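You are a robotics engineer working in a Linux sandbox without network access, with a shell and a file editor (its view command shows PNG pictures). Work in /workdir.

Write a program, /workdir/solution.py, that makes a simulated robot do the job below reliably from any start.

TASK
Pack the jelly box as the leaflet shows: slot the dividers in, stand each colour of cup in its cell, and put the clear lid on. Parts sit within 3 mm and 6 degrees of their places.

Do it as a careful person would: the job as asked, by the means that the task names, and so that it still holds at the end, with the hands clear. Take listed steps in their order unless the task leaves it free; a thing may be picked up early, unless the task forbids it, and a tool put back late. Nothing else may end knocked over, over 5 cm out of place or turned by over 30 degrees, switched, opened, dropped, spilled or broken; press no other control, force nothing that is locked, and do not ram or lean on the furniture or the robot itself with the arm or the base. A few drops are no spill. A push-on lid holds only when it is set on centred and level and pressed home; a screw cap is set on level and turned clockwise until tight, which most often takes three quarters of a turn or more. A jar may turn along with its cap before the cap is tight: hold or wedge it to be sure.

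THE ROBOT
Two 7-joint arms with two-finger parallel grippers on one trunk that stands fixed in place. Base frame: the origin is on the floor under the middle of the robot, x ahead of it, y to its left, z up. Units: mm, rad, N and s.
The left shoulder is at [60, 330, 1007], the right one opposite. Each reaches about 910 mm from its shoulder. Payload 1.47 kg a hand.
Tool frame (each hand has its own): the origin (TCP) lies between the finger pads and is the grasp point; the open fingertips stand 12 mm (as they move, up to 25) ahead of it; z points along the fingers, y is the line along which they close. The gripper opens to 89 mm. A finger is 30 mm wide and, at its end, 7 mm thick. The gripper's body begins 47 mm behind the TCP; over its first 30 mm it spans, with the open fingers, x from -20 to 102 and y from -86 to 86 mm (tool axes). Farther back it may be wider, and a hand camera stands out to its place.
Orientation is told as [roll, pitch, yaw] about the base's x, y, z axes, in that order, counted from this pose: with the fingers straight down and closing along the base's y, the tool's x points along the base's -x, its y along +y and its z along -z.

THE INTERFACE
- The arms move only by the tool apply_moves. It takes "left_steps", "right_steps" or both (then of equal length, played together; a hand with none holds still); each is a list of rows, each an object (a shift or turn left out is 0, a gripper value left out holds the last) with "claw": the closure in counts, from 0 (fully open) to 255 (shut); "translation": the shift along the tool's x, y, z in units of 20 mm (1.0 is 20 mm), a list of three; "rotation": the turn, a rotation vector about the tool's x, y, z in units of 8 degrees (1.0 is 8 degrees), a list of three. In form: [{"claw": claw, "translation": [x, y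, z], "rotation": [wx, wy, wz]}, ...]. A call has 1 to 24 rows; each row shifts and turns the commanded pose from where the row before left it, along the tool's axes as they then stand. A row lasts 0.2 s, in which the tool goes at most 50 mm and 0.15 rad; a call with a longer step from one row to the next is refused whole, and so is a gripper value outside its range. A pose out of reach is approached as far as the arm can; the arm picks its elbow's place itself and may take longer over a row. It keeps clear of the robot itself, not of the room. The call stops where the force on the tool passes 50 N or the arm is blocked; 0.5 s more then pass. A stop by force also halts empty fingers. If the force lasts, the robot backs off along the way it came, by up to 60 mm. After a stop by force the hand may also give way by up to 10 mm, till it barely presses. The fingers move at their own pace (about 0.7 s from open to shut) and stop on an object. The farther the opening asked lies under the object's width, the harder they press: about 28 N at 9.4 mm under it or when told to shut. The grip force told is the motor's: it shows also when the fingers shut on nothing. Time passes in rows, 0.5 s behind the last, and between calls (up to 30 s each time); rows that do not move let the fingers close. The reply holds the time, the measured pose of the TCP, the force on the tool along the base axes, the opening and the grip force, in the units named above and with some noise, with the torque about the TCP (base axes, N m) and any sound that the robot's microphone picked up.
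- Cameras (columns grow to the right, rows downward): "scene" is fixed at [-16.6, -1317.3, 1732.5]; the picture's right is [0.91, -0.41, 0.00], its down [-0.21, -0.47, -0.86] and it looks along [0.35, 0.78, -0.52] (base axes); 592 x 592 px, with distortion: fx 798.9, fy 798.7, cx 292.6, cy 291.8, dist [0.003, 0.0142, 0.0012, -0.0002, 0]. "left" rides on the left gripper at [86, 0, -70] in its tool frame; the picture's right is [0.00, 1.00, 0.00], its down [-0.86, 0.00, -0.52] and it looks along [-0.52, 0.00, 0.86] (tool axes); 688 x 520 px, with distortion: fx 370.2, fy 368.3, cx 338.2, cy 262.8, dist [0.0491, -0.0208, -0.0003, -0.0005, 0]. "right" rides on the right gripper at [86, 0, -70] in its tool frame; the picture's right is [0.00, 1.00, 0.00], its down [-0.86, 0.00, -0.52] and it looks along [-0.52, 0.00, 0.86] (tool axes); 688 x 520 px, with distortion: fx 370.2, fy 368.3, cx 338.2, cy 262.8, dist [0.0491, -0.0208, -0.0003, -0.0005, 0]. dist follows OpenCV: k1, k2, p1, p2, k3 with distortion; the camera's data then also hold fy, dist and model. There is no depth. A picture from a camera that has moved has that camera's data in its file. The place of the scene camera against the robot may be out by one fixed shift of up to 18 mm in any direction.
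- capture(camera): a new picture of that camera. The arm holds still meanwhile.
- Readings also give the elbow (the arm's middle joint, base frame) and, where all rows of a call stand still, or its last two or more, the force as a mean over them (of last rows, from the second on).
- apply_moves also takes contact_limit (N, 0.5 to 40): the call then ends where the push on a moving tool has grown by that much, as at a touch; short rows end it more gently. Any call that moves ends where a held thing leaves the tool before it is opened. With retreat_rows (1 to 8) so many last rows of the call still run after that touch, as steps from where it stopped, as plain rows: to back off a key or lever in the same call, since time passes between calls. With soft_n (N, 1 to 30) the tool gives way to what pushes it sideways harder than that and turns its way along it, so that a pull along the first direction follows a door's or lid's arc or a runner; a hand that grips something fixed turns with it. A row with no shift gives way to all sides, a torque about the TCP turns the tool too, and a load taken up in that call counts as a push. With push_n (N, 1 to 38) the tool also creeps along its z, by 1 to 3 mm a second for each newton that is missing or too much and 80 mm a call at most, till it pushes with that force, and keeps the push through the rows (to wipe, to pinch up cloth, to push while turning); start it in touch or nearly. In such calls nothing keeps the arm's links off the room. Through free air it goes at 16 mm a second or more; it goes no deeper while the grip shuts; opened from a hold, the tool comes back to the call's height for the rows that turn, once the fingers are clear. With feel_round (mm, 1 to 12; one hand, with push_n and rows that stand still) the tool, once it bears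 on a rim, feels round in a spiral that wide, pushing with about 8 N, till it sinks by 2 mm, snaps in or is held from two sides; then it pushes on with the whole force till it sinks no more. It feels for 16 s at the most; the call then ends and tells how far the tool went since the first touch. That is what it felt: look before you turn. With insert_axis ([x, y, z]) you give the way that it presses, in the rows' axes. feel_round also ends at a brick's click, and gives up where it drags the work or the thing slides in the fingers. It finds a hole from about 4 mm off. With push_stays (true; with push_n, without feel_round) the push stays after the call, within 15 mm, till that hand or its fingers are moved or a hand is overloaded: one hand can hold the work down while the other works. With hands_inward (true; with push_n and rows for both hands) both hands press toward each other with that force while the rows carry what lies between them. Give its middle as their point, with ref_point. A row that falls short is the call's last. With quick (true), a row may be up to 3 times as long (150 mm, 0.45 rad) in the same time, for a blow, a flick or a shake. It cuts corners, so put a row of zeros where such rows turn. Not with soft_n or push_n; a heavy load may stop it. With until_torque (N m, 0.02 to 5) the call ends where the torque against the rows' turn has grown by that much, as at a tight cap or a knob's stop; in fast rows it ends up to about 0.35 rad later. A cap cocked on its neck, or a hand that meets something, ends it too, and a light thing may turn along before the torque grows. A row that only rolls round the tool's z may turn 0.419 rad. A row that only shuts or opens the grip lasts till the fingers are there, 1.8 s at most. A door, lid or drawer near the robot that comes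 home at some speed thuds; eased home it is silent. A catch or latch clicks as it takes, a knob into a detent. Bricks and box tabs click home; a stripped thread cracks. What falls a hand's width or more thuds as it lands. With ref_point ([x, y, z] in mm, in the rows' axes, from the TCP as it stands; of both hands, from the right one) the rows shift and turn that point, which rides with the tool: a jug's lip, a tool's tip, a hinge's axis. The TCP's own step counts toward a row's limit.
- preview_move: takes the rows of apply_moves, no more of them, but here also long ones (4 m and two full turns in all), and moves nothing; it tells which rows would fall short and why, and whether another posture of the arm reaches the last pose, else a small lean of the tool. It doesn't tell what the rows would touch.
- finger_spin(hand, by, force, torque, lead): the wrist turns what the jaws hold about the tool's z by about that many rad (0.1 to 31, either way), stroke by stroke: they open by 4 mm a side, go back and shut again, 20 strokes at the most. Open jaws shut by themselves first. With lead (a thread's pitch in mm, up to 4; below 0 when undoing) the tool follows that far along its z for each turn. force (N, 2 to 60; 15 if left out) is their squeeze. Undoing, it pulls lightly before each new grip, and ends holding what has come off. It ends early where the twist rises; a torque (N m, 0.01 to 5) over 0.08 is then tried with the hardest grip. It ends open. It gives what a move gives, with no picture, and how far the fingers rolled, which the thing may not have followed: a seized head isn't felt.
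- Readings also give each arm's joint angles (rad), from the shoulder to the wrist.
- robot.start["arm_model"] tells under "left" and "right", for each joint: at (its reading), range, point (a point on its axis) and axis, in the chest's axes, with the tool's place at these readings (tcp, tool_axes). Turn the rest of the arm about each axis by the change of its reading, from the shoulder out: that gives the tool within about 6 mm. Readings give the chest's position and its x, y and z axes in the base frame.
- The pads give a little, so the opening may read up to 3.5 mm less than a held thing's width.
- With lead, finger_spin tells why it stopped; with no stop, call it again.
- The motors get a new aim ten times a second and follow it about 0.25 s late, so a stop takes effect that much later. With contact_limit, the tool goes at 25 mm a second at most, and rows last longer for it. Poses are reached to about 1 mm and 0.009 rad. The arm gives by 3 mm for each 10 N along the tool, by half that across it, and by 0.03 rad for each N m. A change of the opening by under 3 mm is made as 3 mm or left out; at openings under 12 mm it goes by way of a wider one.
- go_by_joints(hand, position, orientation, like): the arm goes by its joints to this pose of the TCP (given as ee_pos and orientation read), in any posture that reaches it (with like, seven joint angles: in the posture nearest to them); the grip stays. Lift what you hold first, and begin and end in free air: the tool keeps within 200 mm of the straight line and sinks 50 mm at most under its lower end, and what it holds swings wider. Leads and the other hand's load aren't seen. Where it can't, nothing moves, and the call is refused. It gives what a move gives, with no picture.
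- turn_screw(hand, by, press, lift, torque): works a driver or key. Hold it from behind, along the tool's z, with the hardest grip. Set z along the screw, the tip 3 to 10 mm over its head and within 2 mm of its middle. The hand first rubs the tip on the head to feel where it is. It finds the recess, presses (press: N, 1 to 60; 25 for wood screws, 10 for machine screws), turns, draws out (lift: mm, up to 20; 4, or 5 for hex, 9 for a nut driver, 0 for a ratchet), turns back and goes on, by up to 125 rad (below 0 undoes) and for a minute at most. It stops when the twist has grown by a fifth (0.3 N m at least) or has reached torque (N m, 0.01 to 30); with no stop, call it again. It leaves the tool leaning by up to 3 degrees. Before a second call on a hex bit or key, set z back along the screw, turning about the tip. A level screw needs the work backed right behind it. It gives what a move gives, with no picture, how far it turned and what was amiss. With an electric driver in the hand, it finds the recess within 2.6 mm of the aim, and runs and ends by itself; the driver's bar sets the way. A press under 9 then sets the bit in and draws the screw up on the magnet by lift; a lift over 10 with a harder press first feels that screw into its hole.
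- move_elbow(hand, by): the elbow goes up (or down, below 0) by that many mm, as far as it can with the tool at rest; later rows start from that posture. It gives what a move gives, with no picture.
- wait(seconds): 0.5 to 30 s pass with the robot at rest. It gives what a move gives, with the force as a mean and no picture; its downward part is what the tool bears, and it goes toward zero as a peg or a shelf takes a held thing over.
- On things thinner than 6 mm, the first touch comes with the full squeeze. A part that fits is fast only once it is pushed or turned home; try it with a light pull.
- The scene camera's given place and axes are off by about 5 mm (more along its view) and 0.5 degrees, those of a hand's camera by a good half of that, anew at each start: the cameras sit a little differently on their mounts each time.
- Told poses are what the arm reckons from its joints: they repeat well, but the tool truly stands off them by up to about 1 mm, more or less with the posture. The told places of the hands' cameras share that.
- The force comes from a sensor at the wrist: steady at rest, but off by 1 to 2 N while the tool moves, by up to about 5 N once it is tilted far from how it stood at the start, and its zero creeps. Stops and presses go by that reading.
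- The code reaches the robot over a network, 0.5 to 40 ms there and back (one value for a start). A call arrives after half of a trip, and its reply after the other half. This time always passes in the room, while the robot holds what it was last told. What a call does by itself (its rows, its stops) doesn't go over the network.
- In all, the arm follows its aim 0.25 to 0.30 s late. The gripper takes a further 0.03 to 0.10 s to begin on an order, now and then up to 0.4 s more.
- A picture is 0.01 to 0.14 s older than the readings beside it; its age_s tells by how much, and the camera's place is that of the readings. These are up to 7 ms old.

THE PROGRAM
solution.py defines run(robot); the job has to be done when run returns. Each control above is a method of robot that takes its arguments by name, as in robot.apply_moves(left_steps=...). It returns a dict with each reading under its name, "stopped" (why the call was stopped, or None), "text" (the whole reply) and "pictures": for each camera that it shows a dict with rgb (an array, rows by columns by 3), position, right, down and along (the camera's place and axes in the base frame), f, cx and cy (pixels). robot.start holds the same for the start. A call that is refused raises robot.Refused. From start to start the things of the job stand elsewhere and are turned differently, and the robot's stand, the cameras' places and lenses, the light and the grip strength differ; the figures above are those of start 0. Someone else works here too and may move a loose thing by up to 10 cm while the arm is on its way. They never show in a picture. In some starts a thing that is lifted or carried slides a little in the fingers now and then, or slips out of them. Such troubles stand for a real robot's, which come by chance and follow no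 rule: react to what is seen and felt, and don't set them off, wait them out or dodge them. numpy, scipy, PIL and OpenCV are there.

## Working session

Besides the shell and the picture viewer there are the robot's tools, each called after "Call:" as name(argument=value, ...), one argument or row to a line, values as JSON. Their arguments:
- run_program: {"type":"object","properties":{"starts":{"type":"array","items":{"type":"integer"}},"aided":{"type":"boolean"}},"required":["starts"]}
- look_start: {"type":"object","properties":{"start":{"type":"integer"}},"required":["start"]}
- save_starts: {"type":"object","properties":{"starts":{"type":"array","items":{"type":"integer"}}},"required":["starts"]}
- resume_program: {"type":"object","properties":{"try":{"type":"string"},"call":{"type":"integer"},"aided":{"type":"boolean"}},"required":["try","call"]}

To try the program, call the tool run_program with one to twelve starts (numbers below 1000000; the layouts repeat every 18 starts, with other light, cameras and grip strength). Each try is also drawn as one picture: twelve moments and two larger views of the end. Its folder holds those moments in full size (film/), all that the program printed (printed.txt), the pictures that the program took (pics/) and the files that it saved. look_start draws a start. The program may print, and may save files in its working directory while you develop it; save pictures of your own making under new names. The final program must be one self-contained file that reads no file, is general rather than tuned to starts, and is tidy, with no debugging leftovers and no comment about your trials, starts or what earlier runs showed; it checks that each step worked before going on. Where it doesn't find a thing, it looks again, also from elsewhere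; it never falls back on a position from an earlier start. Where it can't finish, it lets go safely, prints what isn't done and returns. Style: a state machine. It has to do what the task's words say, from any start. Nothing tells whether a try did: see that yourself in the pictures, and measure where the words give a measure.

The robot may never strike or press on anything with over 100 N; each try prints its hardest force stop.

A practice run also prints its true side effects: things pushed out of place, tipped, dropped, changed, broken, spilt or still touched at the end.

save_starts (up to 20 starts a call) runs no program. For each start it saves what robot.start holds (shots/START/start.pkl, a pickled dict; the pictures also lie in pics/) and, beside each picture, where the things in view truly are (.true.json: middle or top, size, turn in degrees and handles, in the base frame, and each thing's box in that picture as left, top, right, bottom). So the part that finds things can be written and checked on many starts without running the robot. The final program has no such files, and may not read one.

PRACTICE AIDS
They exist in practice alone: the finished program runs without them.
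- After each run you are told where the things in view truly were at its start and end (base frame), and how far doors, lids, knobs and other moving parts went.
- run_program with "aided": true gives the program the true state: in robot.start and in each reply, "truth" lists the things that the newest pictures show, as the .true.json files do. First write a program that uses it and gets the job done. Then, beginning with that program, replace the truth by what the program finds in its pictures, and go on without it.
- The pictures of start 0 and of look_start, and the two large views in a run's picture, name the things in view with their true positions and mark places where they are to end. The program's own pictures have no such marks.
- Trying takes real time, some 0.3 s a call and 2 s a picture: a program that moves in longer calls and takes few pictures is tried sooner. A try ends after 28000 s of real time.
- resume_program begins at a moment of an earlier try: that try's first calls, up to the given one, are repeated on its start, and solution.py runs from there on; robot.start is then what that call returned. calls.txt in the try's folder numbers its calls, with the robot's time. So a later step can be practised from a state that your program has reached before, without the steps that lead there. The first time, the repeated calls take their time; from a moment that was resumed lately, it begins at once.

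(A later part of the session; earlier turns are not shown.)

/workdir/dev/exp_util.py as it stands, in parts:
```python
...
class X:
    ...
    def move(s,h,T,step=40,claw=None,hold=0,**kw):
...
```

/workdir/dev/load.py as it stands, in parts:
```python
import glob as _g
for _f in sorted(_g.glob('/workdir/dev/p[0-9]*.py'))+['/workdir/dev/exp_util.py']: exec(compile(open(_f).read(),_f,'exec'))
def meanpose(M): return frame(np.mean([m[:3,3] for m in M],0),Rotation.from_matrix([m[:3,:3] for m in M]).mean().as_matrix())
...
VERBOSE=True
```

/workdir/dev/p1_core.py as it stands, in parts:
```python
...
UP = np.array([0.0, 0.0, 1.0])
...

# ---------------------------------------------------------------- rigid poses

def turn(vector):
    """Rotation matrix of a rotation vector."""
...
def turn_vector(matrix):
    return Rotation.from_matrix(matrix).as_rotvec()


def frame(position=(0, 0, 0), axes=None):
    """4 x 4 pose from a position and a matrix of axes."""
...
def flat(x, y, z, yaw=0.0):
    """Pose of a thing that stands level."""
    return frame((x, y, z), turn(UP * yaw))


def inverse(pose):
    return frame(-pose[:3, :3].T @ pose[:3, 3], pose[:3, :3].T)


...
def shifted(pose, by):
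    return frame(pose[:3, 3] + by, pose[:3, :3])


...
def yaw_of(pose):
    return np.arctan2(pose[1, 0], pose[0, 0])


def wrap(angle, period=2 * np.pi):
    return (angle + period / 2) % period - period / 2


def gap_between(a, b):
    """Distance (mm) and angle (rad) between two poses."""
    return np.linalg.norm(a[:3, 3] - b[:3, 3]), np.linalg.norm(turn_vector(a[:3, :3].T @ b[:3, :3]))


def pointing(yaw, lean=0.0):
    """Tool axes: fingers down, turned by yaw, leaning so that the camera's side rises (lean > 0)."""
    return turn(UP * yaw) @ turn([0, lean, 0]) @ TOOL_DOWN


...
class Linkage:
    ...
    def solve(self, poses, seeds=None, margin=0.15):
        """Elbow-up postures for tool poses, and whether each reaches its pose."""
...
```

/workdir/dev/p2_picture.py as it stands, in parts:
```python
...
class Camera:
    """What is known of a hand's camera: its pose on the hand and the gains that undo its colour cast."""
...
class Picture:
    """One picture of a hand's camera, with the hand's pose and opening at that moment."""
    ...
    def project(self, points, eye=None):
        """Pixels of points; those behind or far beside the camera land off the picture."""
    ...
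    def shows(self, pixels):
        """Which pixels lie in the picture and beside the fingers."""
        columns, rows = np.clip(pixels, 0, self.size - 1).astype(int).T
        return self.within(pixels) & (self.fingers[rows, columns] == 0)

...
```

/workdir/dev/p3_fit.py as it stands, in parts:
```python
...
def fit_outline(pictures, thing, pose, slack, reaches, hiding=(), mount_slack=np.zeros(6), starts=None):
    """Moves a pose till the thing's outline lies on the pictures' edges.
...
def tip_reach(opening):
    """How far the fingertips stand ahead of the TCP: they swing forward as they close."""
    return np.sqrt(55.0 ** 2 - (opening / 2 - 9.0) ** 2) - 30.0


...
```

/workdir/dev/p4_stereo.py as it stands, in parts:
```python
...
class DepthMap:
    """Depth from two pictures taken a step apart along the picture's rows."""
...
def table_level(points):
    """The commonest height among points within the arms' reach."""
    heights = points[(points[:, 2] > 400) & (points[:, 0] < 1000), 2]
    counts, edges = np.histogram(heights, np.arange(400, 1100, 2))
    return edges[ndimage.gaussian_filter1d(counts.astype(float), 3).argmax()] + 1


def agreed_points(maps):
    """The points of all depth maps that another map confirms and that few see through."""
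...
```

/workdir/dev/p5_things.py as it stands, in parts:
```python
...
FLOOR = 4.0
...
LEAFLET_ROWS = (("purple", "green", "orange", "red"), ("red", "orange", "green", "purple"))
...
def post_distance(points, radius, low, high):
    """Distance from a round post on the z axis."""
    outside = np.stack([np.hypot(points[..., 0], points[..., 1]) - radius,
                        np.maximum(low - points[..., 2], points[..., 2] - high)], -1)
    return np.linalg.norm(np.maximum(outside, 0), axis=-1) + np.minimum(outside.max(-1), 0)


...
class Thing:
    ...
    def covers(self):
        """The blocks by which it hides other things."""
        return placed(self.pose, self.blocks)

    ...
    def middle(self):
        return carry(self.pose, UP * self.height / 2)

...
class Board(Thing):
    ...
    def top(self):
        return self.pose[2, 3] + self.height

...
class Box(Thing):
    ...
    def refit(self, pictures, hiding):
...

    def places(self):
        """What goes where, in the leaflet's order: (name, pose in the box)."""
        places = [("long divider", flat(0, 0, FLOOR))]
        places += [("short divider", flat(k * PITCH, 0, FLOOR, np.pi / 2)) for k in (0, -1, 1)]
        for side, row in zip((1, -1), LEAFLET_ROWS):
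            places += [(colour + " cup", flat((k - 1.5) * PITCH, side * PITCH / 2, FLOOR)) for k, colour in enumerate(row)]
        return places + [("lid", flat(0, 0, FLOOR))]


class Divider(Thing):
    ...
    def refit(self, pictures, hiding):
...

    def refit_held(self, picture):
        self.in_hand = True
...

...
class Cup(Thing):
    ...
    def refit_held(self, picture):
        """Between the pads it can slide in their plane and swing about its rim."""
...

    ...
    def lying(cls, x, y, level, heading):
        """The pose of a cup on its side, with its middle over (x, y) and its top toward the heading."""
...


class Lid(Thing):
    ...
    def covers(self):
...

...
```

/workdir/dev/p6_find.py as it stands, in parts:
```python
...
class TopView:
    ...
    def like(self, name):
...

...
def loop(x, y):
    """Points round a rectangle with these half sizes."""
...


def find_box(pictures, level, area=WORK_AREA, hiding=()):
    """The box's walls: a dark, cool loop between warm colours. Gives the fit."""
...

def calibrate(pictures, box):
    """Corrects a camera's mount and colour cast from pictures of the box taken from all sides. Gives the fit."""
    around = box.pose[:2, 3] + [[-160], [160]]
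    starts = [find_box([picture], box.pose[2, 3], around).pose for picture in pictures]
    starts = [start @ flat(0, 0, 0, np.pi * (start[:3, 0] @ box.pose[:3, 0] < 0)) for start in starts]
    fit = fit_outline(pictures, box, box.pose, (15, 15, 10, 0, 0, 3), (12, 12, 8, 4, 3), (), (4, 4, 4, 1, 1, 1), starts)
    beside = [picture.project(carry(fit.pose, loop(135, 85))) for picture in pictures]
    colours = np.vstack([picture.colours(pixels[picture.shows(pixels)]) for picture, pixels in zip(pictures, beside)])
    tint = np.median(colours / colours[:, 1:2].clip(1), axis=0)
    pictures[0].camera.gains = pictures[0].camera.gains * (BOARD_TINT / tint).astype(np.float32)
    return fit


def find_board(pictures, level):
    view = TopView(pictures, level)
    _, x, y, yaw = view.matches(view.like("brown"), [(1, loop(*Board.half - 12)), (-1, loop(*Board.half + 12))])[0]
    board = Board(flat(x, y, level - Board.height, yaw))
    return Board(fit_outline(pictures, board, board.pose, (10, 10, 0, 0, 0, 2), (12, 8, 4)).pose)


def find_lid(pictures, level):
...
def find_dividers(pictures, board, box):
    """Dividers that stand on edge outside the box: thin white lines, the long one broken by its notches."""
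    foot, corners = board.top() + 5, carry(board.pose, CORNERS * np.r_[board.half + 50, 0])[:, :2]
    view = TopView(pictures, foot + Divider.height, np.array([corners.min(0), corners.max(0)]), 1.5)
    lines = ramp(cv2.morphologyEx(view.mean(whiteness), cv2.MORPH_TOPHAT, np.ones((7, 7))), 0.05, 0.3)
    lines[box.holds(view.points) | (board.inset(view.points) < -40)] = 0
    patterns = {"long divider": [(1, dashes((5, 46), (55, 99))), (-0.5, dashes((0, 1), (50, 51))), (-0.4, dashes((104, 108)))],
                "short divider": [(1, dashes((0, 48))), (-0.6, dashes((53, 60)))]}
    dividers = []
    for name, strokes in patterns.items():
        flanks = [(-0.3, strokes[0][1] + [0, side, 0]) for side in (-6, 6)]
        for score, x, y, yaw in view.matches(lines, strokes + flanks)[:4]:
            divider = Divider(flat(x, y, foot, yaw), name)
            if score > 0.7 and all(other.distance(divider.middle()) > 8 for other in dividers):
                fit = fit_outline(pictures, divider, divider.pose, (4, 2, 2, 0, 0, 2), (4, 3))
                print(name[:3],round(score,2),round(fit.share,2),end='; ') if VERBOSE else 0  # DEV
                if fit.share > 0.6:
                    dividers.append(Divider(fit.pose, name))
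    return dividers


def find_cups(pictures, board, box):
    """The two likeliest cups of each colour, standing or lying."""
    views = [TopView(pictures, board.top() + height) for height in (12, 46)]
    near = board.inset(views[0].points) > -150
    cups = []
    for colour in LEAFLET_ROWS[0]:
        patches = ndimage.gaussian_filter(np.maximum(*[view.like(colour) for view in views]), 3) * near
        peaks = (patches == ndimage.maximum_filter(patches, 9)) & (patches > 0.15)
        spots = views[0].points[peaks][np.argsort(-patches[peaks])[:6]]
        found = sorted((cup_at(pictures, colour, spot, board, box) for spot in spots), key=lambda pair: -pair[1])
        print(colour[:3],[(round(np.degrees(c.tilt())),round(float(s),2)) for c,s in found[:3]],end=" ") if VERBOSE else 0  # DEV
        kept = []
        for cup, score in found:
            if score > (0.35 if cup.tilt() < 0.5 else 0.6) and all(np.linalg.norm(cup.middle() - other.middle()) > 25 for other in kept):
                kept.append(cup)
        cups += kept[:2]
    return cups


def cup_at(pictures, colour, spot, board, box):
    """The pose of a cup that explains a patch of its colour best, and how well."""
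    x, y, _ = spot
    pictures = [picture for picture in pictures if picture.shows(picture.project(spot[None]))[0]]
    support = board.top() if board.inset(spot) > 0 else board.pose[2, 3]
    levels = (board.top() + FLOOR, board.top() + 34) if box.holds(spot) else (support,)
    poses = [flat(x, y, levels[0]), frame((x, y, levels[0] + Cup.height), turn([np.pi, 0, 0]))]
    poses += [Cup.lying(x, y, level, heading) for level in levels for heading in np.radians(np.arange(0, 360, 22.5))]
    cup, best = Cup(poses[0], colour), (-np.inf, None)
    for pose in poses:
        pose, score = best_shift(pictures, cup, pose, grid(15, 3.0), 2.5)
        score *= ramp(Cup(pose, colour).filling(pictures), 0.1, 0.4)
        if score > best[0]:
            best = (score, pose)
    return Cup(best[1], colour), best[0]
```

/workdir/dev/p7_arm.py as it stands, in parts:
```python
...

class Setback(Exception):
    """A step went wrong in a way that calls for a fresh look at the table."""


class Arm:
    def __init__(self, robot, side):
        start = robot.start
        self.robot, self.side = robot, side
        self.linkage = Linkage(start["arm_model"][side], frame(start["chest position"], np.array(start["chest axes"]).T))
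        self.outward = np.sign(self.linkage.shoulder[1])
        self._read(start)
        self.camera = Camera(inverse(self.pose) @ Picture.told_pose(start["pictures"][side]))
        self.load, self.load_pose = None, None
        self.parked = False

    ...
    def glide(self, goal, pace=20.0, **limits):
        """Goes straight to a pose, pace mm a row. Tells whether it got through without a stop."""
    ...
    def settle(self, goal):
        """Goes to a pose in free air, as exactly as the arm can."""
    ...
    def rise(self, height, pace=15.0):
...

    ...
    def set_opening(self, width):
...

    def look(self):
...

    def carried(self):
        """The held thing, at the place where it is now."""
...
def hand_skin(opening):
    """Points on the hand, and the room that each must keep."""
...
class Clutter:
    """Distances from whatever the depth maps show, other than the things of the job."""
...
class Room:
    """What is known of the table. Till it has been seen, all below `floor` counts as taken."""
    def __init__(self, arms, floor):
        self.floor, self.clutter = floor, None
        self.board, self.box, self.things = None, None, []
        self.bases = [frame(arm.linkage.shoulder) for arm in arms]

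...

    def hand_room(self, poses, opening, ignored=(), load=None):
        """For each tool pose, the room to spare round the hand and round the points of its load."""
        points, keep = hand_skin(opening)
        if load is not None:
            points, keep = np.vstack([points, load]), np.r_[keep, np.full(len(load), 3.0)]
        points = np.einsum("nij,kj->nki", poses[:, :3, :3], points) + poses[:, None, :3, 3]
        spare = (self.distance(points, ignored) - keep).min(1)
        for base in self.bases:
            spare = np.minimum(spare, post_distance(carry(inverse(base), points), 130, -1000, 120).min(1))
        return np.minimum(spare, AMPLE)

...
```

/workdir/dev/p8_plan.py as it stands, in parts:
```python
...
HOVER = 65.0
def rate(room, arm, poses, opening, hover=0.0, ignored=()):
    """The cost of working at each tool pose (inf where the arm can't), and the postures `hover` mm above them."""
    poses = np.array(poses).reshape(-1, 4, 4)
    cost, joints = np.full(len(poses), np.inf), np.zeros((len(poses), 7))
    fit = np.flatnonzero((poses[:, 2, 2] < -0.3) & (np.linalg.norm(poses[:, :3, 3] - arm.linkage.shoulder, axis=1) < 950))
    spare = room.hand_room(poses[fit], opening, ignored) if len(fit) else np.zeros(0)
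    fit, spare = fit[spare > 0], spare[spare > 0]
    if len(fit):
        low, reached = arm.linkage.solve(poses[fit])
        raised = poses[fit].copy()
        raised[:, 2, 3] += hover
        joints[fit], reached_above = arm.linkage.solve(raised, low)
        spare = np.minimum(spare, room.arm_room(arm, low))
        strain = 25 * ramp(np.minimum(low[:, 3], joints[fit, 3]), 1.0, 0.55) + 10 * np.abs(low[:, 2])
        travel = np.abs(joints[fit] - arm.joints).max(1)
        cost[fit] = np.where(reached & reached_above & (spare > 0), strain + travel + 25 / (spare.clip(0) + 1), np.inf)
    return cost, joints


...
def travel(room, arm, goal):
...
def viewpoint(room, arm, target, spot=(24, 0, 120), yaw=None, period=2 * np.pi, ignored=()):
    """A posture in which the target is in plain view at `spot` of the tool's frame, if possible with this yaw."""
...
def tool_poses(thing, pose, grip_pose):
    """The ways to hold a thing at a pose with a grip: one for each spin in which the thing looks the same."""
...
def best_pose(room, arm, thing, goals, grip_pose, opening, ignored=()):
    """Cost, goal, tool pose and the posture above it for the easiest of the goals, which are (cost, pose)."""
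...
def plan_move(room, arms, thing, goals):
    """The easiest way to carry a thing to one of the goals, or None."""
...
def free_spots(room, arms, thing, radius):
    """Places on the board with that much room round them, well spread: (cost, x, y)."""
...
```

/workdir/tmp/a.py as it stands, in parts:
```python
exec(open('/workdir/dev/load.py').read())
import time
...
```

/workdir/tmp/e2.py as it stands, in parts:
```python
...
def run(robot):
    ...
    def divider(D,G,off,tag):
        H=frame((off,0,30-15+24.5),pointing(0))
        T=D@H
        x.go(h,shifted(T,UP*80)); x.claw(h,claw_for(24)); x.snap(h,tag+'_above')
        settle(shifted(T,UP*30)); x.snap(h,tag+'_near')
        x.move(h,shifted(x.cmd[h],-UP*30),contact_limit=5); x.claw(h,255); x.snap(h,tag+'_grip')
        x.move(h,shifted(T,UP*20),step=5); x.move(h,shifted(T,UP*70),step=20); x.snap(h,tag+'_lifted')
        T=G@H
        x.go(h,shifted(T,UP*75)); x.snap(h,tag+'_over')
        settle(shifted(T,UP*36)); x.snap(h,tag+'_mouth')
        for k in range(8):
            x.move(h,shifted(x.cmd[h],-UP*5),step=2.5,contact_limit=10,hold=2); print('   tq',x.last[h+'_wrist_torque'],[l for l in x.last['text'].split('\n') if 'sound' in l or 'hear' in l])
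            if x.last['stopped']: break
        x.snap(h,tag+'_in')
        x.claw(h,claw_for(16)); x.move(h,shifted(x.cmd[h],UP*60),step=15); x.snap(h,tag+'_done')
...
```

```bash
cd /workdir && python3 - <<'E'
s=open('dev/p7_arm.py').read()
s=s.replace('''        self.outward = np.sign(self.linkage.shoulder[1])
''','''        self.outward = np.sign(self.linkage.shoulder[1])
        self.parking = frame((300, 520 * self.outward, 1080), pointing(np.radians(75) * self.outward))
''')
s=s.replace("self.bases = [frame(arm.linkage.shoulder) for arm in arms]","self.arms = arms")
s=s.replace("def hand_room(self, poses, opening","def hand_room(self, arm, poses, opening")
s=s.replace('''        for base in self.bases:
            spare = np.minimum(spare, post_distance(carry(inverse(base), points), 130, -1000, 120).min(1))
''','''        for each in self.arms:
            spare = np.minimum(spare, post_distance(points - each.linkage.shoulder, 130, -1000, 120).min(1))
            if each is not arm:
                spare = np.minimum(spare, post_distance(points - each.parking[:3, 3], 140, -50, 500).min(1))
''')
open('dev/p7_arm.py','w').write(s)
s=open('dev/p8_plan.py').read()
s=s.replace("room.hand_room(poses","room.hand_room(arm, poses")
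open('dev/p8_plan.py','w').write(s)

s=open('dev/p6_find.py').read()
a=s.index('def calibrate'); b=s.index('def find_board')
s=s[:a]+'''def calibrate(pictures, box, level_slack):
    """Corrects a camera's mount and colour cast from pictures of the box from all sides. Gives the box's pose."""
    camera, around = pictures[0].camera, box.pose[:2, 3] + [[-160], [160]]
    starts = [find_box([picture], box.pose[2, 3], around).pose for picture in pictures]
    starts = [start @ flat(0, 0, 0, np.pi * (start[:3, 0] @ box.pose[:3, 0] < 0)) for start in starts]
    mount = camera.mount
    fit = fit_outline(pictures, box, box.pose, (15, 15, level_slack, 0, 0, 3), (12, 12, 8, 4, 3),
                      mount_slack=(4, 4, 4, 1, 1, 1), starts=starts)
    say('cal', fit.pose[:3, 3], (fit.hits / fit.seen.clip(1)).round(2), fit.state[6:9])  # DEV
    if fit.share < 0.7 or np.any(fit.hits < 0.4 * fit.seen):
        camera.mount = mount
        raise Setback("the pictures of the box don't agree")
    beside = [picture.project(carry(fit.pose, loop(135, 85))) for picture in pictures]
    colours = np.vstack([picture.colours(pixels[picture.shows(pixels)]) for picture, pixels in zip(pictures, beside)])
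    camera.gains = camera.gains * (BOARD_TINT / np.median(colours / colours[:, 1:2].clip(1), axis=0)).astype(np.float32)
    return fit.pose


'''+s[b:]
s=s.replace('''def find_cups(pictures, board, box):
    """The two likeliest cups of each colour, standing or lying."""''','''def find_cups(pictures, board, box, seated):
    """The likeliest cups, standing or lying, that make up two of each colour with those already seated."""''')
s=s.replace('''    cups = []
    for colour in LEAFLET_ROWS[0]:
        patches = ndimage.gaussian_filter(np.maximum(*[view.like(colour) for view in views]), 3) * near
        peaks = (patches == ndimage.maximum_filter(patches, 9)) & (patches > 0.15)
''','''    cups = [thing for thing in seated if isinstance(thing, Cup)]
    for colour in LEAFLET_ROWS[0]:
        kept = [cup for cup in cups if cup.colour == colour]
        patches = ndimage.gaussian_filter(np.maximum(*[view.like(colour) for view in views]), 3) * near
        peaks = (patches == ndimage.maximum_filter(patches, 9)) & (patches > 0.15) & (len(kept) < 2)
''')
a=s.index("        print(colour[:3]"); b=s.index('def cup_at')
s=s[:a]+'''        say(colour[:3],[(round(np.degrees(c.tilt())),round(float(s),2)) for c,s in found[:3]])  # DEV
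        for cup, score in found:
            apart = all(np.linalg.norm(cup.middle() - other.middle()) > 25 for other in cups)
            if apart and len(kept) < 2 and score > (0.3 if cup.tilt() < 0.5 else 0.6):
                kept.append(cup)
                cups.append(cup)
    return [cup for cup in cups if cup not in seated]


'''+s[b:]
s=s.replace("print(name[:3],round(score,2),round(fit.share,2),end='; ') if VERBOSE else 0  # DEV","say(name[:3],round(score,2),round(fit.share,2))  # DEV")
open('dev/p6_find.py','w').write(s)

s=open('dev/p7_arm.py').read()
a=s.index('class Setback'); b=s.index('class Arm')
cls=s[a:b]; s=s[:a]+s[b:]
open('dev/p7_arm.py','w').write(s)
s=open('dev/p1_core.py').read()
s=s.replace("\n\n# ---------------------------------------------------------------- rigid poses","\n\n"+cls+"# ---------------------------------------------------------------- rigid poses")
open('dev/p1_core.py','w').write(s)
E
cat > dev/p9_job.py <<'E'


# ---------------------------------------------------------------- the job

STEPS = ((0,), (1, 2, 3), (4, 5, 6, 7), (8, 9, 10, 11), (12,))
MOUTH = 37.0
NUDGES = ((0, 0), (0, 0), (1.3, 0), (-1.3, 0), (0, 1.5), (0, -1.5), (2.6, 0), (-2.6, 0))
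# yaw from the direction of the reach, and where the box's middle is to lie in the tool's frame
CALIBRATION_VIEWS = ((40, (30, 0, 250)), (40, (0, 70, 170)), (40, (0, -70, 170)), (130, (0, 0, 165)),
                     (220, (0, 0, 165)), (310, (0, 0, 165)), (310, (0, 0, 130)))


def tool_yaw(pose):
    return np.arctan2(-pose[0, 1], pose[1, 1])


class Job:
    """The state machine: each state is a method that returns the next state, or None at the end."""

    def __init__(self, robot):
        self.robot = robot
        self.arms = [Arm(robot, "right"), Arm(robot, "left")]
        self.room = Room(self.arms, min(arm.pose[2, 3] for arm in self.arms) - 40)
        self.arm = self.arms[0]
        self.pairs, self.surveys, self.calibrated = [], 0, False
        self.seated, self.contents_checked = {}, False
        self.move, self.place, self.origin, self.views, self.target = None, None, None, [], None
        self.tries, self.carries, self.complaints = 0, 0, []

    def run(self):
        state = self.survey
        while state is not None:
            try:
                trace('state', self, state)  # DEV
                state = state()
            except (Setback, self.robot.Refused) as setback:
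                print("setback:", setback)
                self.complaints.append(str(setback))
                hopeless = len(self.complaints) > 12 or self.complaints[-4:] == [str(setback)] * 4
                state = self.give_up if hopeless else self.recover

    # ---- helpers

    def park(self, arm):
        if not arm.parked:
            travel(self.room, arm, arm.linkage.solve(arm.parking)[0][0])
            arm.parked = True

    def take_over(self, arm):
        """Makes room for an arm by parking the other."""
        for other in self.arms:
            if other is not arm:
                self.park(other)
        self.arm = arm

    def look_at(self, target, **wishes):
        joints = viewpoint(self.room, self.arm, target, **wishes)
        if joints is None:
            raise Setback(f"the {self.arm.side} hand finds no place to look from")
        travel(self.room, self.arm, joints)
        return self.arm.look()

    def look_twice(self, thing, yaw):
        """Pictures of a thing from two sides, the first one across the yaw."""
        first = self.look_at(thing.middle(), yaw=yaw + np.pi / 2, period=np.pi, ignored=(thing,))
        return [first, self.look_at(thing.middle(), yaw=tool_yaw(first.tool) + np.pi / 2, period=np.pi, ignored=(thing,))]

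    def put_box(self, pose):
        """Notes the box's pose; what is seated in it goes along."""
        box = self.room.box
        if pose[:3, 0] @ box.pose[:3, 0] < 0:
            pose = pose @ flat(0, 0, 0, np.pi)
        for thing in self.seated.values():
            thing.pose = pose @ inverse(box.pose) @ thing.pose
        box.pose = pose

    def loose(self):
        return [thing for thing in self.room.things if thing not in self.seated.values()]

    def goal_of(self, index):
        return self.room.box.pose @ self.room.box.places()[index][1]

    def goals(self):
        return self.move.goals if self.place is None else [(0, self.goal_of(self.place))]

    def is_seated(self, thing, index, within):
        off = inverse(self.goal_of(index)) @ thing.pose
        shift = carry(off, UP * thing.height / 2) - UP * thing.height / 2
        turned = 0 if isinstance(thing, Cup) else abs(wrap(yaw_of(off), np.pi))
        say('seat', thing.name, shift.round(1), np.degrees([turned, thing.tilt()]).round(1))  # DEV
        return np.hypot(*shift[:2]) < within and shift[2] < 3 and max(turned, thing.tilt()) < np.radians(4)

    # ---- states: getting to know the table

    def survey(self):
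        """Each hand takes pairs of pictures over its half of the table; a repeat looks from other places."""
        self.pairs, (dx, dy, dz) = [], ((0, 0, 0), (50, 70, 0), (-20, -70, 40))[self.surveys % 3]
        self.surveys += 1
        for arm in sorted(self.arms, key=lambda arm: arm is not self.arm):
            self.take_over(arm)
            arm.set_opening(0)
            inner, outer = (-20, -270) if arm.outward < 0 else (180, 450)
            for x, y, lean in ((370, inner, 0), (560, inner, 0), (510, inner, -25),
                               (510, outer, -25), (560, outer, 0), (370, outer, 0)):
                yaws = np.radians([0, 20, -20, 40, -40])
                poses = [frame((x + dx, y + dy - 25, 1120 + dz), pointing(yaw, np.radians(lean))) for yaw in yaws]
                cost, joints = rate(self.room, arm, poses, arm.opening)
                if np.isfinite(cost).any():
                    travel(self.room, arm, joints[np.argmin(cost + 30 * np.abs(yaws))])
                    first = arm.look()
                    arm.glide(arm.pose @ frame((0, 50, 0)), 30)
                    self.pairs.append((first, arm.look()))
        return self.recognise if self.calibrated else self.find_table

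    def survey_points(self):
        return agreed_points([DepthMap(*pair) for pair in self.pairs])

    def find_table(self):
        points = self.survey_points()
        level = table_level(points) + Board.height / 2
        fit = find_box(sum(self.pairs, ()), level)
        say('table', level, fit.pose[:3, 3], fit.share)  # DEV
        if fit.share < 0.15:
            raise Setback("the box is not to be seen")
        self.room.box = Box(fit.pose)
        self.room.floor, self.room.clutter = level - Board.height, Clutter(points, level, [self.room.box])
        return self.calibrate_cameras

    def calibrate_cameras(self):
        """Each hand looks at the box from all sides; the nearer one also feels how high its floor lies."""
        box = self.room.box
        nearer, farther = sorted(self.arms, key=lambda arm: np.linalg.norm(arm.linkage.shoulder - box.pose[:3, 3]))
        for arm in (nearer, farther):
            self.take_over(arm)
            reach = box.pose[:3, 3] - arm.linkage.shoulder
            pictures = [self.look_at(box.pose[:3, 3], spot=spot, yaw=np.arctan2(reach[1], reach[0]) + np.radians(yaw))
                        for yaw, spot in CALIBRATION_VIEWS]
            if arm is nearer:
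                box.pose = calibrate(pictures, box, 10)
                box.pose[2, 3] = self.feel_floor() - FLOOR
            box.pose = calibrate(pictures, box, 0)
        self.room.floor, self.calibrated = box.pose[2, 3] - Board.height, True
        return self.recognise

    def feel_floor(self):
        """The height at which the shut fingers touch the box's floor."""
        arm, start = self.arm, carry(self.room.box.pose, UP * (FLOOR + 14))
        leans, yaws = np.radians(np.meshgrid([0, 12, -12, 24, -24], np.arange(0, 360, 15))).reshape(2, -1)
        poses = [frame(start, pointing(yaw, lean)) @ frame(-UP * tip_reach(0)) for yaw, lean in zip(yaws, leans)]
        cost, joints = rate(self.room, arm, poses, 0, HOVER)
        best = np.argmin(cost + 100 * np.abs(leans))
        if np.isinf(cost[best]):
            raise Setback("the box is out of reach")
        travel(self.room, arm, joints[best])
        touched = arm.glide(poses[best], 4, contact_limit=3) and not arm.glide(shifted(poses[best], -UP * 22), 1, contact_limit=2)
        height = carry(arm.pose, hand_skin(0)[0])[:, 2].min() + 0.3 * max(arm.force[2], 0)
        say('touch', touched, height, arm.force)  # DEV
        arm.rise(HOVER + 14)
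        if not touched:
            raise Setback("the box's floor is not where it seemed to be")
        return height

    def recognise(self):
        room, pictures, seated = self.room, sum(self.pairs, ()), list(self.seated.values())
        level = room.box.pose[2, 3]
        fit = find_box(pictures, level)
        if fit.share < 0.3:
            raise Setback("the box is not to be seen")
        self.put_box(fit.pose)
        room.board = find_board(pictures, level)
        room.things = (seated + find_dividers(pictures, room.board, room.box) + find_lid(pictures, level)
                       + find_cups(pictures, room.board, room.box, seated))
        room.clutter = Clutter(self.survey_points(), level, [room.box, *room.things])
        trace('world', self)  # DEV
        return self.choose

    # ---- states: one carry

    def choose(self):
        """Plans the next carry: into the box if that can be done, else to a place from which it can."""
        room, places = self.room, self.room.box.places()
        step = next((step for step in STEPS if any(index not in self.seated for index in step)), None)
        if step is None:
            return self.finish
        if step == STEPS[-1] and not self.contents_checked:
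            return self.check_contents
        self.carries += 1
        if self.carries > 50:
            return self.give_up
        wanted = [index for index in step if index not in self.seated]
        strays = [thing for thing in self.loose() if room.box.holds(thing.middle())]
        pool = strays or [thing for thing in self.loose() if any(places[index][0] == thing.name for index in wanted)]
        if strays:
            wanted.sort(key=lambda index: np.linalg.norm(self.goal_of(index)[:3, 3] - strays[0].pose[:3, 3]))
        for self.place in wanted:
            moves = [plan_move(room, self.arms, thing, [(0, self.goal_of(self.place))])
                     for thing in pool if thing.name == places[self.place][0]]
            if any(moves):
                self.move = min(filter(None, moves), key=lambda move: move.cost)
                return self.inspect
        self.place = None
        for stage in range(2):
            for thing in pool:
                self.move = plan_move(room, self.arms, thing, self.resting_places(thing, stage))
                if self.move:
                    return self.inspect
        names = ", ".join(places[index][0] for index in wanted)
        raise Setback(f"no way to get hold of: {names}" if pool else f"not found: {names}")

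    def resting_places(self, thing, stage):
        """Goals on the board: upright at first; a cup that can't be stood up at once is laid down handily."""
        level = self.room.board.top()
        if not isinstance(thing, Cup):
            return []
        if stage == 0:
            return [(cost, flat(x, y, level)) for cost, x, y in free_spots(self.room, self.arms, thing, 24)]
        return [(cost, Cup.lying(x, y, level, heading)) for cost, x, y in free_spots(self.room, self.arms, thing, 36)
                for heading in np.radians(np.arange(0, 360, 30))]

    def measure(self, thing, pictures):
        """Corrects a thing's pose from close pictures, the last of which must still show it there."""
        fit = thing.refit(pictures, self.room.covers(thing))
        trace('fit', self, thing, fit)  # DEV
        if fit.share < 0.3 or fit.hits[-1] < 0.2 * fit.seen[-1]:
            raise Setback(f"the {thing.name} is not where it was")
        thing.pose = fit.pose

    def inspect(self):
        """Measures the thing from near by and plans again with what that shows."""
        thing = self.move.thing
        self.take_over(self.move.arm)
        self.arm.set_opening(self.move.grip.wide)
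        self.views = self.look_twice(thing, yaw_of(thing.pose) if not isinstance(thing, Cup) or thing.tilt() > 0.3
                                     else tool_yaw(self.arm.pose) + np.pi / 2)
        self.measure(thing, self.views)
        self.move = plan_move(self.room, [self.arm], thing, self.goals())
        return self.grasp if self.move else self.choose

    def grasp(self):
        arm, thing, grip = self.arm, self.move.thing, self.move.grip
        _, _, pose, above = best_pose(self.room, arm, thing, [(0, thing.pose)], grip.pose, grip.wide)
        travel(self.room, arm, above)
        self.measure(thing, self.views + [arm.look()])
        pose = min(tool_poses(thing, thing.pose, grip.pose), key=lambda option: gap_between(option, pose)[1])
        arm.settle(shifted(pose, UP * 32))
        arm.glide(pose, 3, contact_limit=4)
        if gap_between(arm.pose, pose)[0] < 2.5:
            arm.set_opening(grip.tight)
            if arm.squeeze < 7 and grip.tight:
                arm.set_opening(grip.tight - 3)
        say('grip', thing.name, arm.side, 'cost', round(grip.cost), round(self.move.cost), (inverse(pose) @ arm.pose)[:3, 3], arm.opening, arm.squeeze, arm.stopped or '')  # DEV
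        if not self.holds():
            arm.set_opening(grip.wide)
            arm.rise(HOVER)
            raise Setback(f"the fingers missed the {thing.name}")
        arm.load, arm.load_pose = thing, inverse(grip.pose)
        self.origin, self.tries = pose @ arm.load_pose, 0
        arm.rise(20, 4)
        arm.rise(HOVER - 20)
        return self.carry

    def holds(self):
        width = self.move.grip.width
        return self.arm.squeeze > 3 and max(width - 5.5, 1.0) < self.arm.opening < width + 4

    def check_load(self):
        """Looks whether the load is still held and how it sits in the fingers. Gives the picture."""
        arm = self.arm
        picture = arm.look()
        thing = arm.carried()
        if not self.holds():
            arm.load = None
            self.room.things.remove(thing)
            raise Setback(f"the {thing.name} has slipped out of the fingers")
        fit = thing.refit_held(picture)
        trace('held', self, thing, fit)  # DEV
        if fit.share > 0.3:
            arm.load_pose = inverse(arm.pose) @ fit.pose
        return picture

    def check_box(self, picture):
        """Corrects the box's pose from a picture. Tells whether it was still there."""
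        fit = self.room.box.refit([picture], self.room.covers(self.room.box))
        trace('fit', self, self.room.box, fit)  # DEV
        if fit.share > 0.35:
            self.put_box(fit.pose)
        return fit.share > 0.35

    def carry(self):
        """Brings the load over its goal and looks at both."""
        arm, thing = self.arm, self.move.thing
        cost, _, self.target, above = best_pose(
            self.room, arm, thing, self.goals(), inverse(arm.load_pose), self.move.grip.loose, (thing,))
        if np.isinf(cost):
            raise Setback(f"the {thing.name} can't be set down as it is held")
        travel(self.room, arm, above)
        picture = self.check_load()
        if self.place is not None and not self.check_box(picture):
            return self.search_box
        return self.align

    def search_box(self):
        box = self.room.box
        pictures = [self.look_at(box.middle(), spot=(30, side * 60, 270)) for side in (-1, 1)]
        fit = find_box(pictures, box.pose[2, 3], box.pose[:2, 3] + [[-260], [260]], self.arm.carried().covers())
        if fit.share < 0.35 or self.tries > 2:
            raise Setback("the box is not where it was")
        self.put_box(fit.pose)
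        self.tries += 1
        return self.carry

    def aim(self):
        """Brings the tool's pose at the goal up to date with what is known of the load and the box."""
        arm, thing, nudge = self.arm, self.move.thing, flat(*NUDGES[self.tries], 0)
        options = [pose for _, goal in self.goals() for pose in tool_poses(thing, goal @ nudge, inverse(arm.load_pose))]
        self.target = min(options, key=lambda pose: np.dot(gap_between(pose, self.target), (1, 100)))
        if self.room.hand_room(arm, self.target[None], self.move.grip.loose, (thing,))[0] < -1:
            raise Setback(f"the {thing.name} can't be set down as it is held")
        arm.settle(shifted(self.target, UP * MOUTH))

    def align(self):
        """Holds the load just over its goal, looks once more and corrects."""
        self.aim()
        picture = self.check_load()
        if self.place is not None:
            self.check_box(picture)
        self.aim()
        return self.set_down

    def set_down(self):
        """Lowers the load till it bears; if it catches on the way, lifts it and tries again a little aside."""
        arm, thing = self.arm, self.move.thing
        arm.glide(shifted(self.target, UP * 5), 2, contact_limit=3)
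        if not arm.stopped:
            arm.glide(shifted(self.target, -UP * 9), 1, contact_limit=2.5)
        short = arm.pose[2, 3] - self.target[2, 3]
        say('down', round(short, 1), (arm.pose[:2, 3] - self.target[:2, 3]), arm.force, arm.reply[arm.side + '_wrist_torque'], bool(arm.stopped))  # DEV
        if short > 9 and self.holds():
            arm.rise(MOUTH + 5 - short, 5)
            self.tries += 1
            if self.tries == len(NUDGES):
                raise Setback(f"the {thing.name} doesn't go in")
            return self.align
        if self.place is not None and not isinstance(thing, Cup):
            arm.glide(shifted(arm.pose, -UP * (short + 3)), 1, contact_limit=6)
            say('press', round(arm.pose[2, 3] - self.target[2, 3], 1), arm.force)  # DEV
        return self.let_go

    def let_go(self):
        arm = self.arm
        arm.carried().pose = self.target @ arm.load_pose
        arm.set_opening(self.move.grip.loose)
        arm.load = None
        arm.rise(20, 5)
        arm.rise(HOVER - 20)
        return self.choose if self.place is None else self.verify

    def verify(self):
        """Looks whether the thing sits in its place. If not, it stays loose and is taken again."""
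        thing = self.move.thing
        pictures = self.look_twice(thing, yaw_of(self.goal_of(self.place)))
        if not isinstance(thing, Lid) and not any([self.check_box(picture) for picture in pictures]):
            raise Setback("the box is not where it was")
        self.measure(thing, pictures)
        if self.is_seated(thing, self.place, 2.0):
            self.seated[self.place] = thing
        return self.choose

    def check_contents(self):
        """Before the lid goes on, all that is in the box must still sit right."""
        box = self.room.box
        pictures = self.look_twice(box, yaw_of(box.pose))
        if not any([self.check_box(picture) for picture in pictures]):
            raise Setback("the box is not where it was")
        self.contents_checked = True
        return self.choose

    # ---- states: trouble and the end

    def recover(self):
        """Puts a load back where it came from; with empty hands, looks at the whole table afresh."""
        self.contents_checked = False
        if self.arm.load is None:
            return self.survey
        self.move.goals, self.place, self.tries = [(0, self.origin)], None, 0
        return self.carry

    def give_up(self):
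        try:
            if self.arm.load is not None:
                self.arm.glide(shifted(self.arm.pose, -UP * 300), 3, contact_limit=3)
                self.arm.set_opening(self.move.grip.loose)
                self.arm.load = None
                self.arm.rise(HOVER)
            for arm in self.arms:
                self.park(arm)
        except (Setback, self.robot.Refused) as setback:
            print("setback:", setback)
        print("Not done:", ", ".join(name for index, (name, _) in enumerate(Box.places()) if index not in self.seated))

    def finish(self):
        for arm in self.arms:
            self.park(arm)
        print("The box is packed and the lid is on.")


def run(robot):
    Job(robot).run()
E
sed -i 's/^    def places(self):/    @staticmethod\n    def places():/' dev/p5_things.py
cat > dev/trace.py <<'E'


import pickle, time, traceback
np.set_printoptions(precision=1, suppress=True, linewidth=200)
LOG = dict(pics=[], lines=[], truth=None, events=[], t=0)
def say(*a):
    LOG['lines'].append(f"{LOG['t']:.0f} " + ' '.join(f'{x:.2f}' if isinstance(x, (float, np.floating)) else str(x) for x in a))
def true_of(thing, pose):
    n = thing.name.replace(' cup', ' jelly cup').replace('box', 'box base')
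    c = [t for t in LOG['truth'] or [] if n in t['name']]
    if not c: return ''
    m = carry(pose, UP * {'lid': 39, 'box': 15}.get(thing.name, thing.height / 2))
    t = min(c, key=lambda t: np.linalg.norm(m - t['centre']))
    tilt = np.degrees(np.arccos(np.clip(pose[2, 2], -1, 1)))
    return f"err{m - t['centre']} tilt {tilt:.0f}/{t['tilt']}" + ('' if 'cup' in n else f" yaw{wrap(np.degrees(yaw_of(pose)) - t['yaw'], 180):.1f}")
def trace(kind, who, *a):
    if kind == 'read': LOG['t'] = who.reply.get('t', 0)
    if kind == 'look':
        LOG['truth'] = a[0].get('truth'); d = dict(a[0]['pictures'][who.side]); rgb = d.pop('rgb')
        d['jpg'] = cv2.imencode('.jpg', np.asarray(rgb)[..., 2::-1], [cv2.IMWRITE_JPEG_QUALITY, 96, cv2.IMWRITE_JPEG_SAMPLING_FACTOR, cv2.IMWRITE_JPEG_SAMPLING_FACTOR_444])[1]
        LOG['pics'].append(dict(side=who.side, data=d, tool=who.pose, opening=who.opening, truth=LOG['truth'], state=LOG.get('state'), mount=who.camera.mount, joints=who.joints))
    if kind == 'state':
        LOG['state'] = a[0].__name__; LOG['job'] = who; say('==', LOG['state'], f"p{len(LOG['pics'])} cpu{time.process_time():.0f}")
    if kind == 'world':
        say('world', ' '.join(f"{t.name[:3]}{true_of(t, t.pose)[3:].split(' tilt')[0] or t.middle()}" for t in who.room.things))
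        LOG['events'].append(dict(kind='world', n=len(LOG['pics']), heights=who.room.clutter.heights.astype(np.float32), box=who.room.box.pose, board=who.room.board.pose, things=[(t.name, t.pose) for t in who.room.things]))
    if kind in ('fit', 'held'):
        thing, fit = a; d = inverse(thing.pose) @ fit.pose
        say(kind, thing.name, f"p{len(LOG['pics']) - 1}", fit.hits, fit.seen, 'moved', carry(d, UP * thing.height / 2) - UP * thing.height / 2, np.degrees(turn_vector(d[:3, :3])), true_of(thing, fit.pose))
        LOG['events'].append(dict(kind=kind, n=len(LOG['pics']), k=len(fit.seen), name=thing.name, before=thing.pose, after=fit.pose, box=who.room.box.pose, things=[(t.name, t.pose) for t in who.room.things if t is not thing]))
_run = run
def run(robot):
    try: _run(robot)
    except Exception: print(traceback.format_exc()[-900:]); say(traceback.format_exc())
    finally:
        job = LOG.pop('job'); LOG['cams'] = {a.side: (a.camera.mount, a.camera.gains) for a in job.arms}; LOG['complaints'] = job.complaints
        LOG['start'] = {k: v for k, v in robot.start.items() if k != 'pictures'}
        open('log.txt', 'w').write('\n'.join(LOG['lines'])); pickle.dump(LOG, open('log.pkl', 'wb'))
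E
cat > dev/build.py <<'E'
import glob,sys
src=''.join(open(f).read() for f in sorted(glob.glob('/workdir/dev/p[0-9]*.py')))
if 'final' in sys.argv: src=''.join(l for l in src.splitlines(True) if '# DEV' not in l)
else: src+=open('/workdir/dev/trace.py').read()
compile(src,'solution.py','exec'); open('/workdir/solution.py','w').write(src); print(len(src.splitlines()),'lines')
E
python3 - <<'E'
s=open('/workdir/dev/load.py').read()
s=s.replace("+['/workdir/dev/exp_util.py']","+['/workdir/dev/exp_util.py','/workdir/dev/trace.py']")
s+='''
def getrun(run):
    d=sorted(_g.glob(f'/workdir/runs/{run}'))[-1]; G=pickle.load(open(d+'/log.pkl','rb')); C={}
    for h,(m,g) in G['cams'].items(): C[h]=Camera(m); C[h].gains=g
    class Pics:
        def __getitem__(s,i):
            if isinstance(i,slice): return [s[k] for k in range(*i.indices(len(G['pics'])))]
            p=G['pics'][i]; return Picture({**p['data'],'rgb':np.ascontiguousarray(cv2.imdecode(p['data']['jpg'],1)[...,::-1])},C[p['side']],p['tool'],p['opening'])
    G['P']=Pics(); return G
def make(name,pose):
    return Cup(pose,name.split()[0]) if 'cup' in name else Divider(pose,name) if 'divider' in name else {'lid':Lid,'box':Box}[name](pose)
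'''
open('/workdir/dev/load.py','w').write(s)
E
python3 dev/build.py
```

```text
1691 lines
```

Call:
run_program(
  starts=[0],
  aided=true,
)

```text
start 0: the program ran to its end; ended at 1285 s after 1045 calls; force stops 0; side effects: none; picture: runs/007_start0/film.png
truly, at the start (base frame, mm): blue gift box base middle [628.0, 16.0, 784.0], turned -90.0 degrees; long divider middle [501.0, -238.0, 789.0], turned -90.0 degrees; short divider middle [537.0, -178.0, 789.0], turned -90.0 degrees; short divider middle [536.0, -298.0, 789.0], turned -90.0 degrees; short divider middle [573.0, -238.0, 789.0], turned -90.0 degrees; red jelly cup middle [507.0, 169.0, 792.0], turned 91.0 degrees; orange jelly cup middle [533.0, 72.0, 792.0], turned -79.0 degrees; green jelly cup middle [689.0, 328.0, 792.0], turned -157.0 degrees; purple jelly cup middle [475.0, 99.0, 792.0], turned 167.0 degrees; red jelly cup middle [480.0, 286.0, 792.0], turned 165.0 degrees; orange jelly cup middle [689.0, 257.0, 792.0], turned -146.0 degrees; green jelly cup middle [505.0, 11.0, 792.0], turned 88.0 degrees; purple jelly cup middle [495.0, -72.0, 792.0], turned 140.0 degrees; clear lid middle [680.0, -239.0, 808.0], turned -90.0 degrees; divider holder middle [537.0, -238.0, 777.0], turned -90.0 degrees; brown work board middle [608.0, 17.0, 764.0], turned -90.0 degrees
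truly, at the end (base frame, mm): blue gift box base middle [624.0, 16.0, 784.0], turned -91.0 degrees; long divider middle [624.0, 16.0, 788.0], turned -91.0 degrees; short divider middle [624.0, 16.0, 788.0], turned 0.0 degrees; short divider middle [624.0, -34.0, 788.0], turned 180.0 degrees; short divider middle [606.0, -233.0, 770.0], turned 91.0 degrees; red jelly cup middle [507.0, 169.0, 792.0], turned 91.0 degrees; green jelly cup middle [689.0, 328.0, 792.0], turned -157.0 degrees; red jelly cup middle [480.0, 286.0, 792.0], turned 165.0 degrees; orange jelly cup middle [689.0, 257.0, 792.0], turned -146.0 degrees; clear lid middle [680.0, -239.0, 808.0], turned -90.0 degrees
setback: not found: short divider, short divider
setback: the short divider doesn't go in
setback: the right arm was stopped: stopped in row 1 (right hand): the held thing left the tool; the commanded pose is now the measured one
setback: the short divider has slipped out of the fingers
setback: not found: short divider
setback: not found: short divider
setback: no way to get hold of: short divider
setback: no way to get hold of: short divider
setback: no way to get hold of: short divider
setback: no way to get hold of: short divider
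Not done: short divider, purple cup, green cup, orange cup, red cup, red cup, orange cup, green cup, purple cup, lid
```

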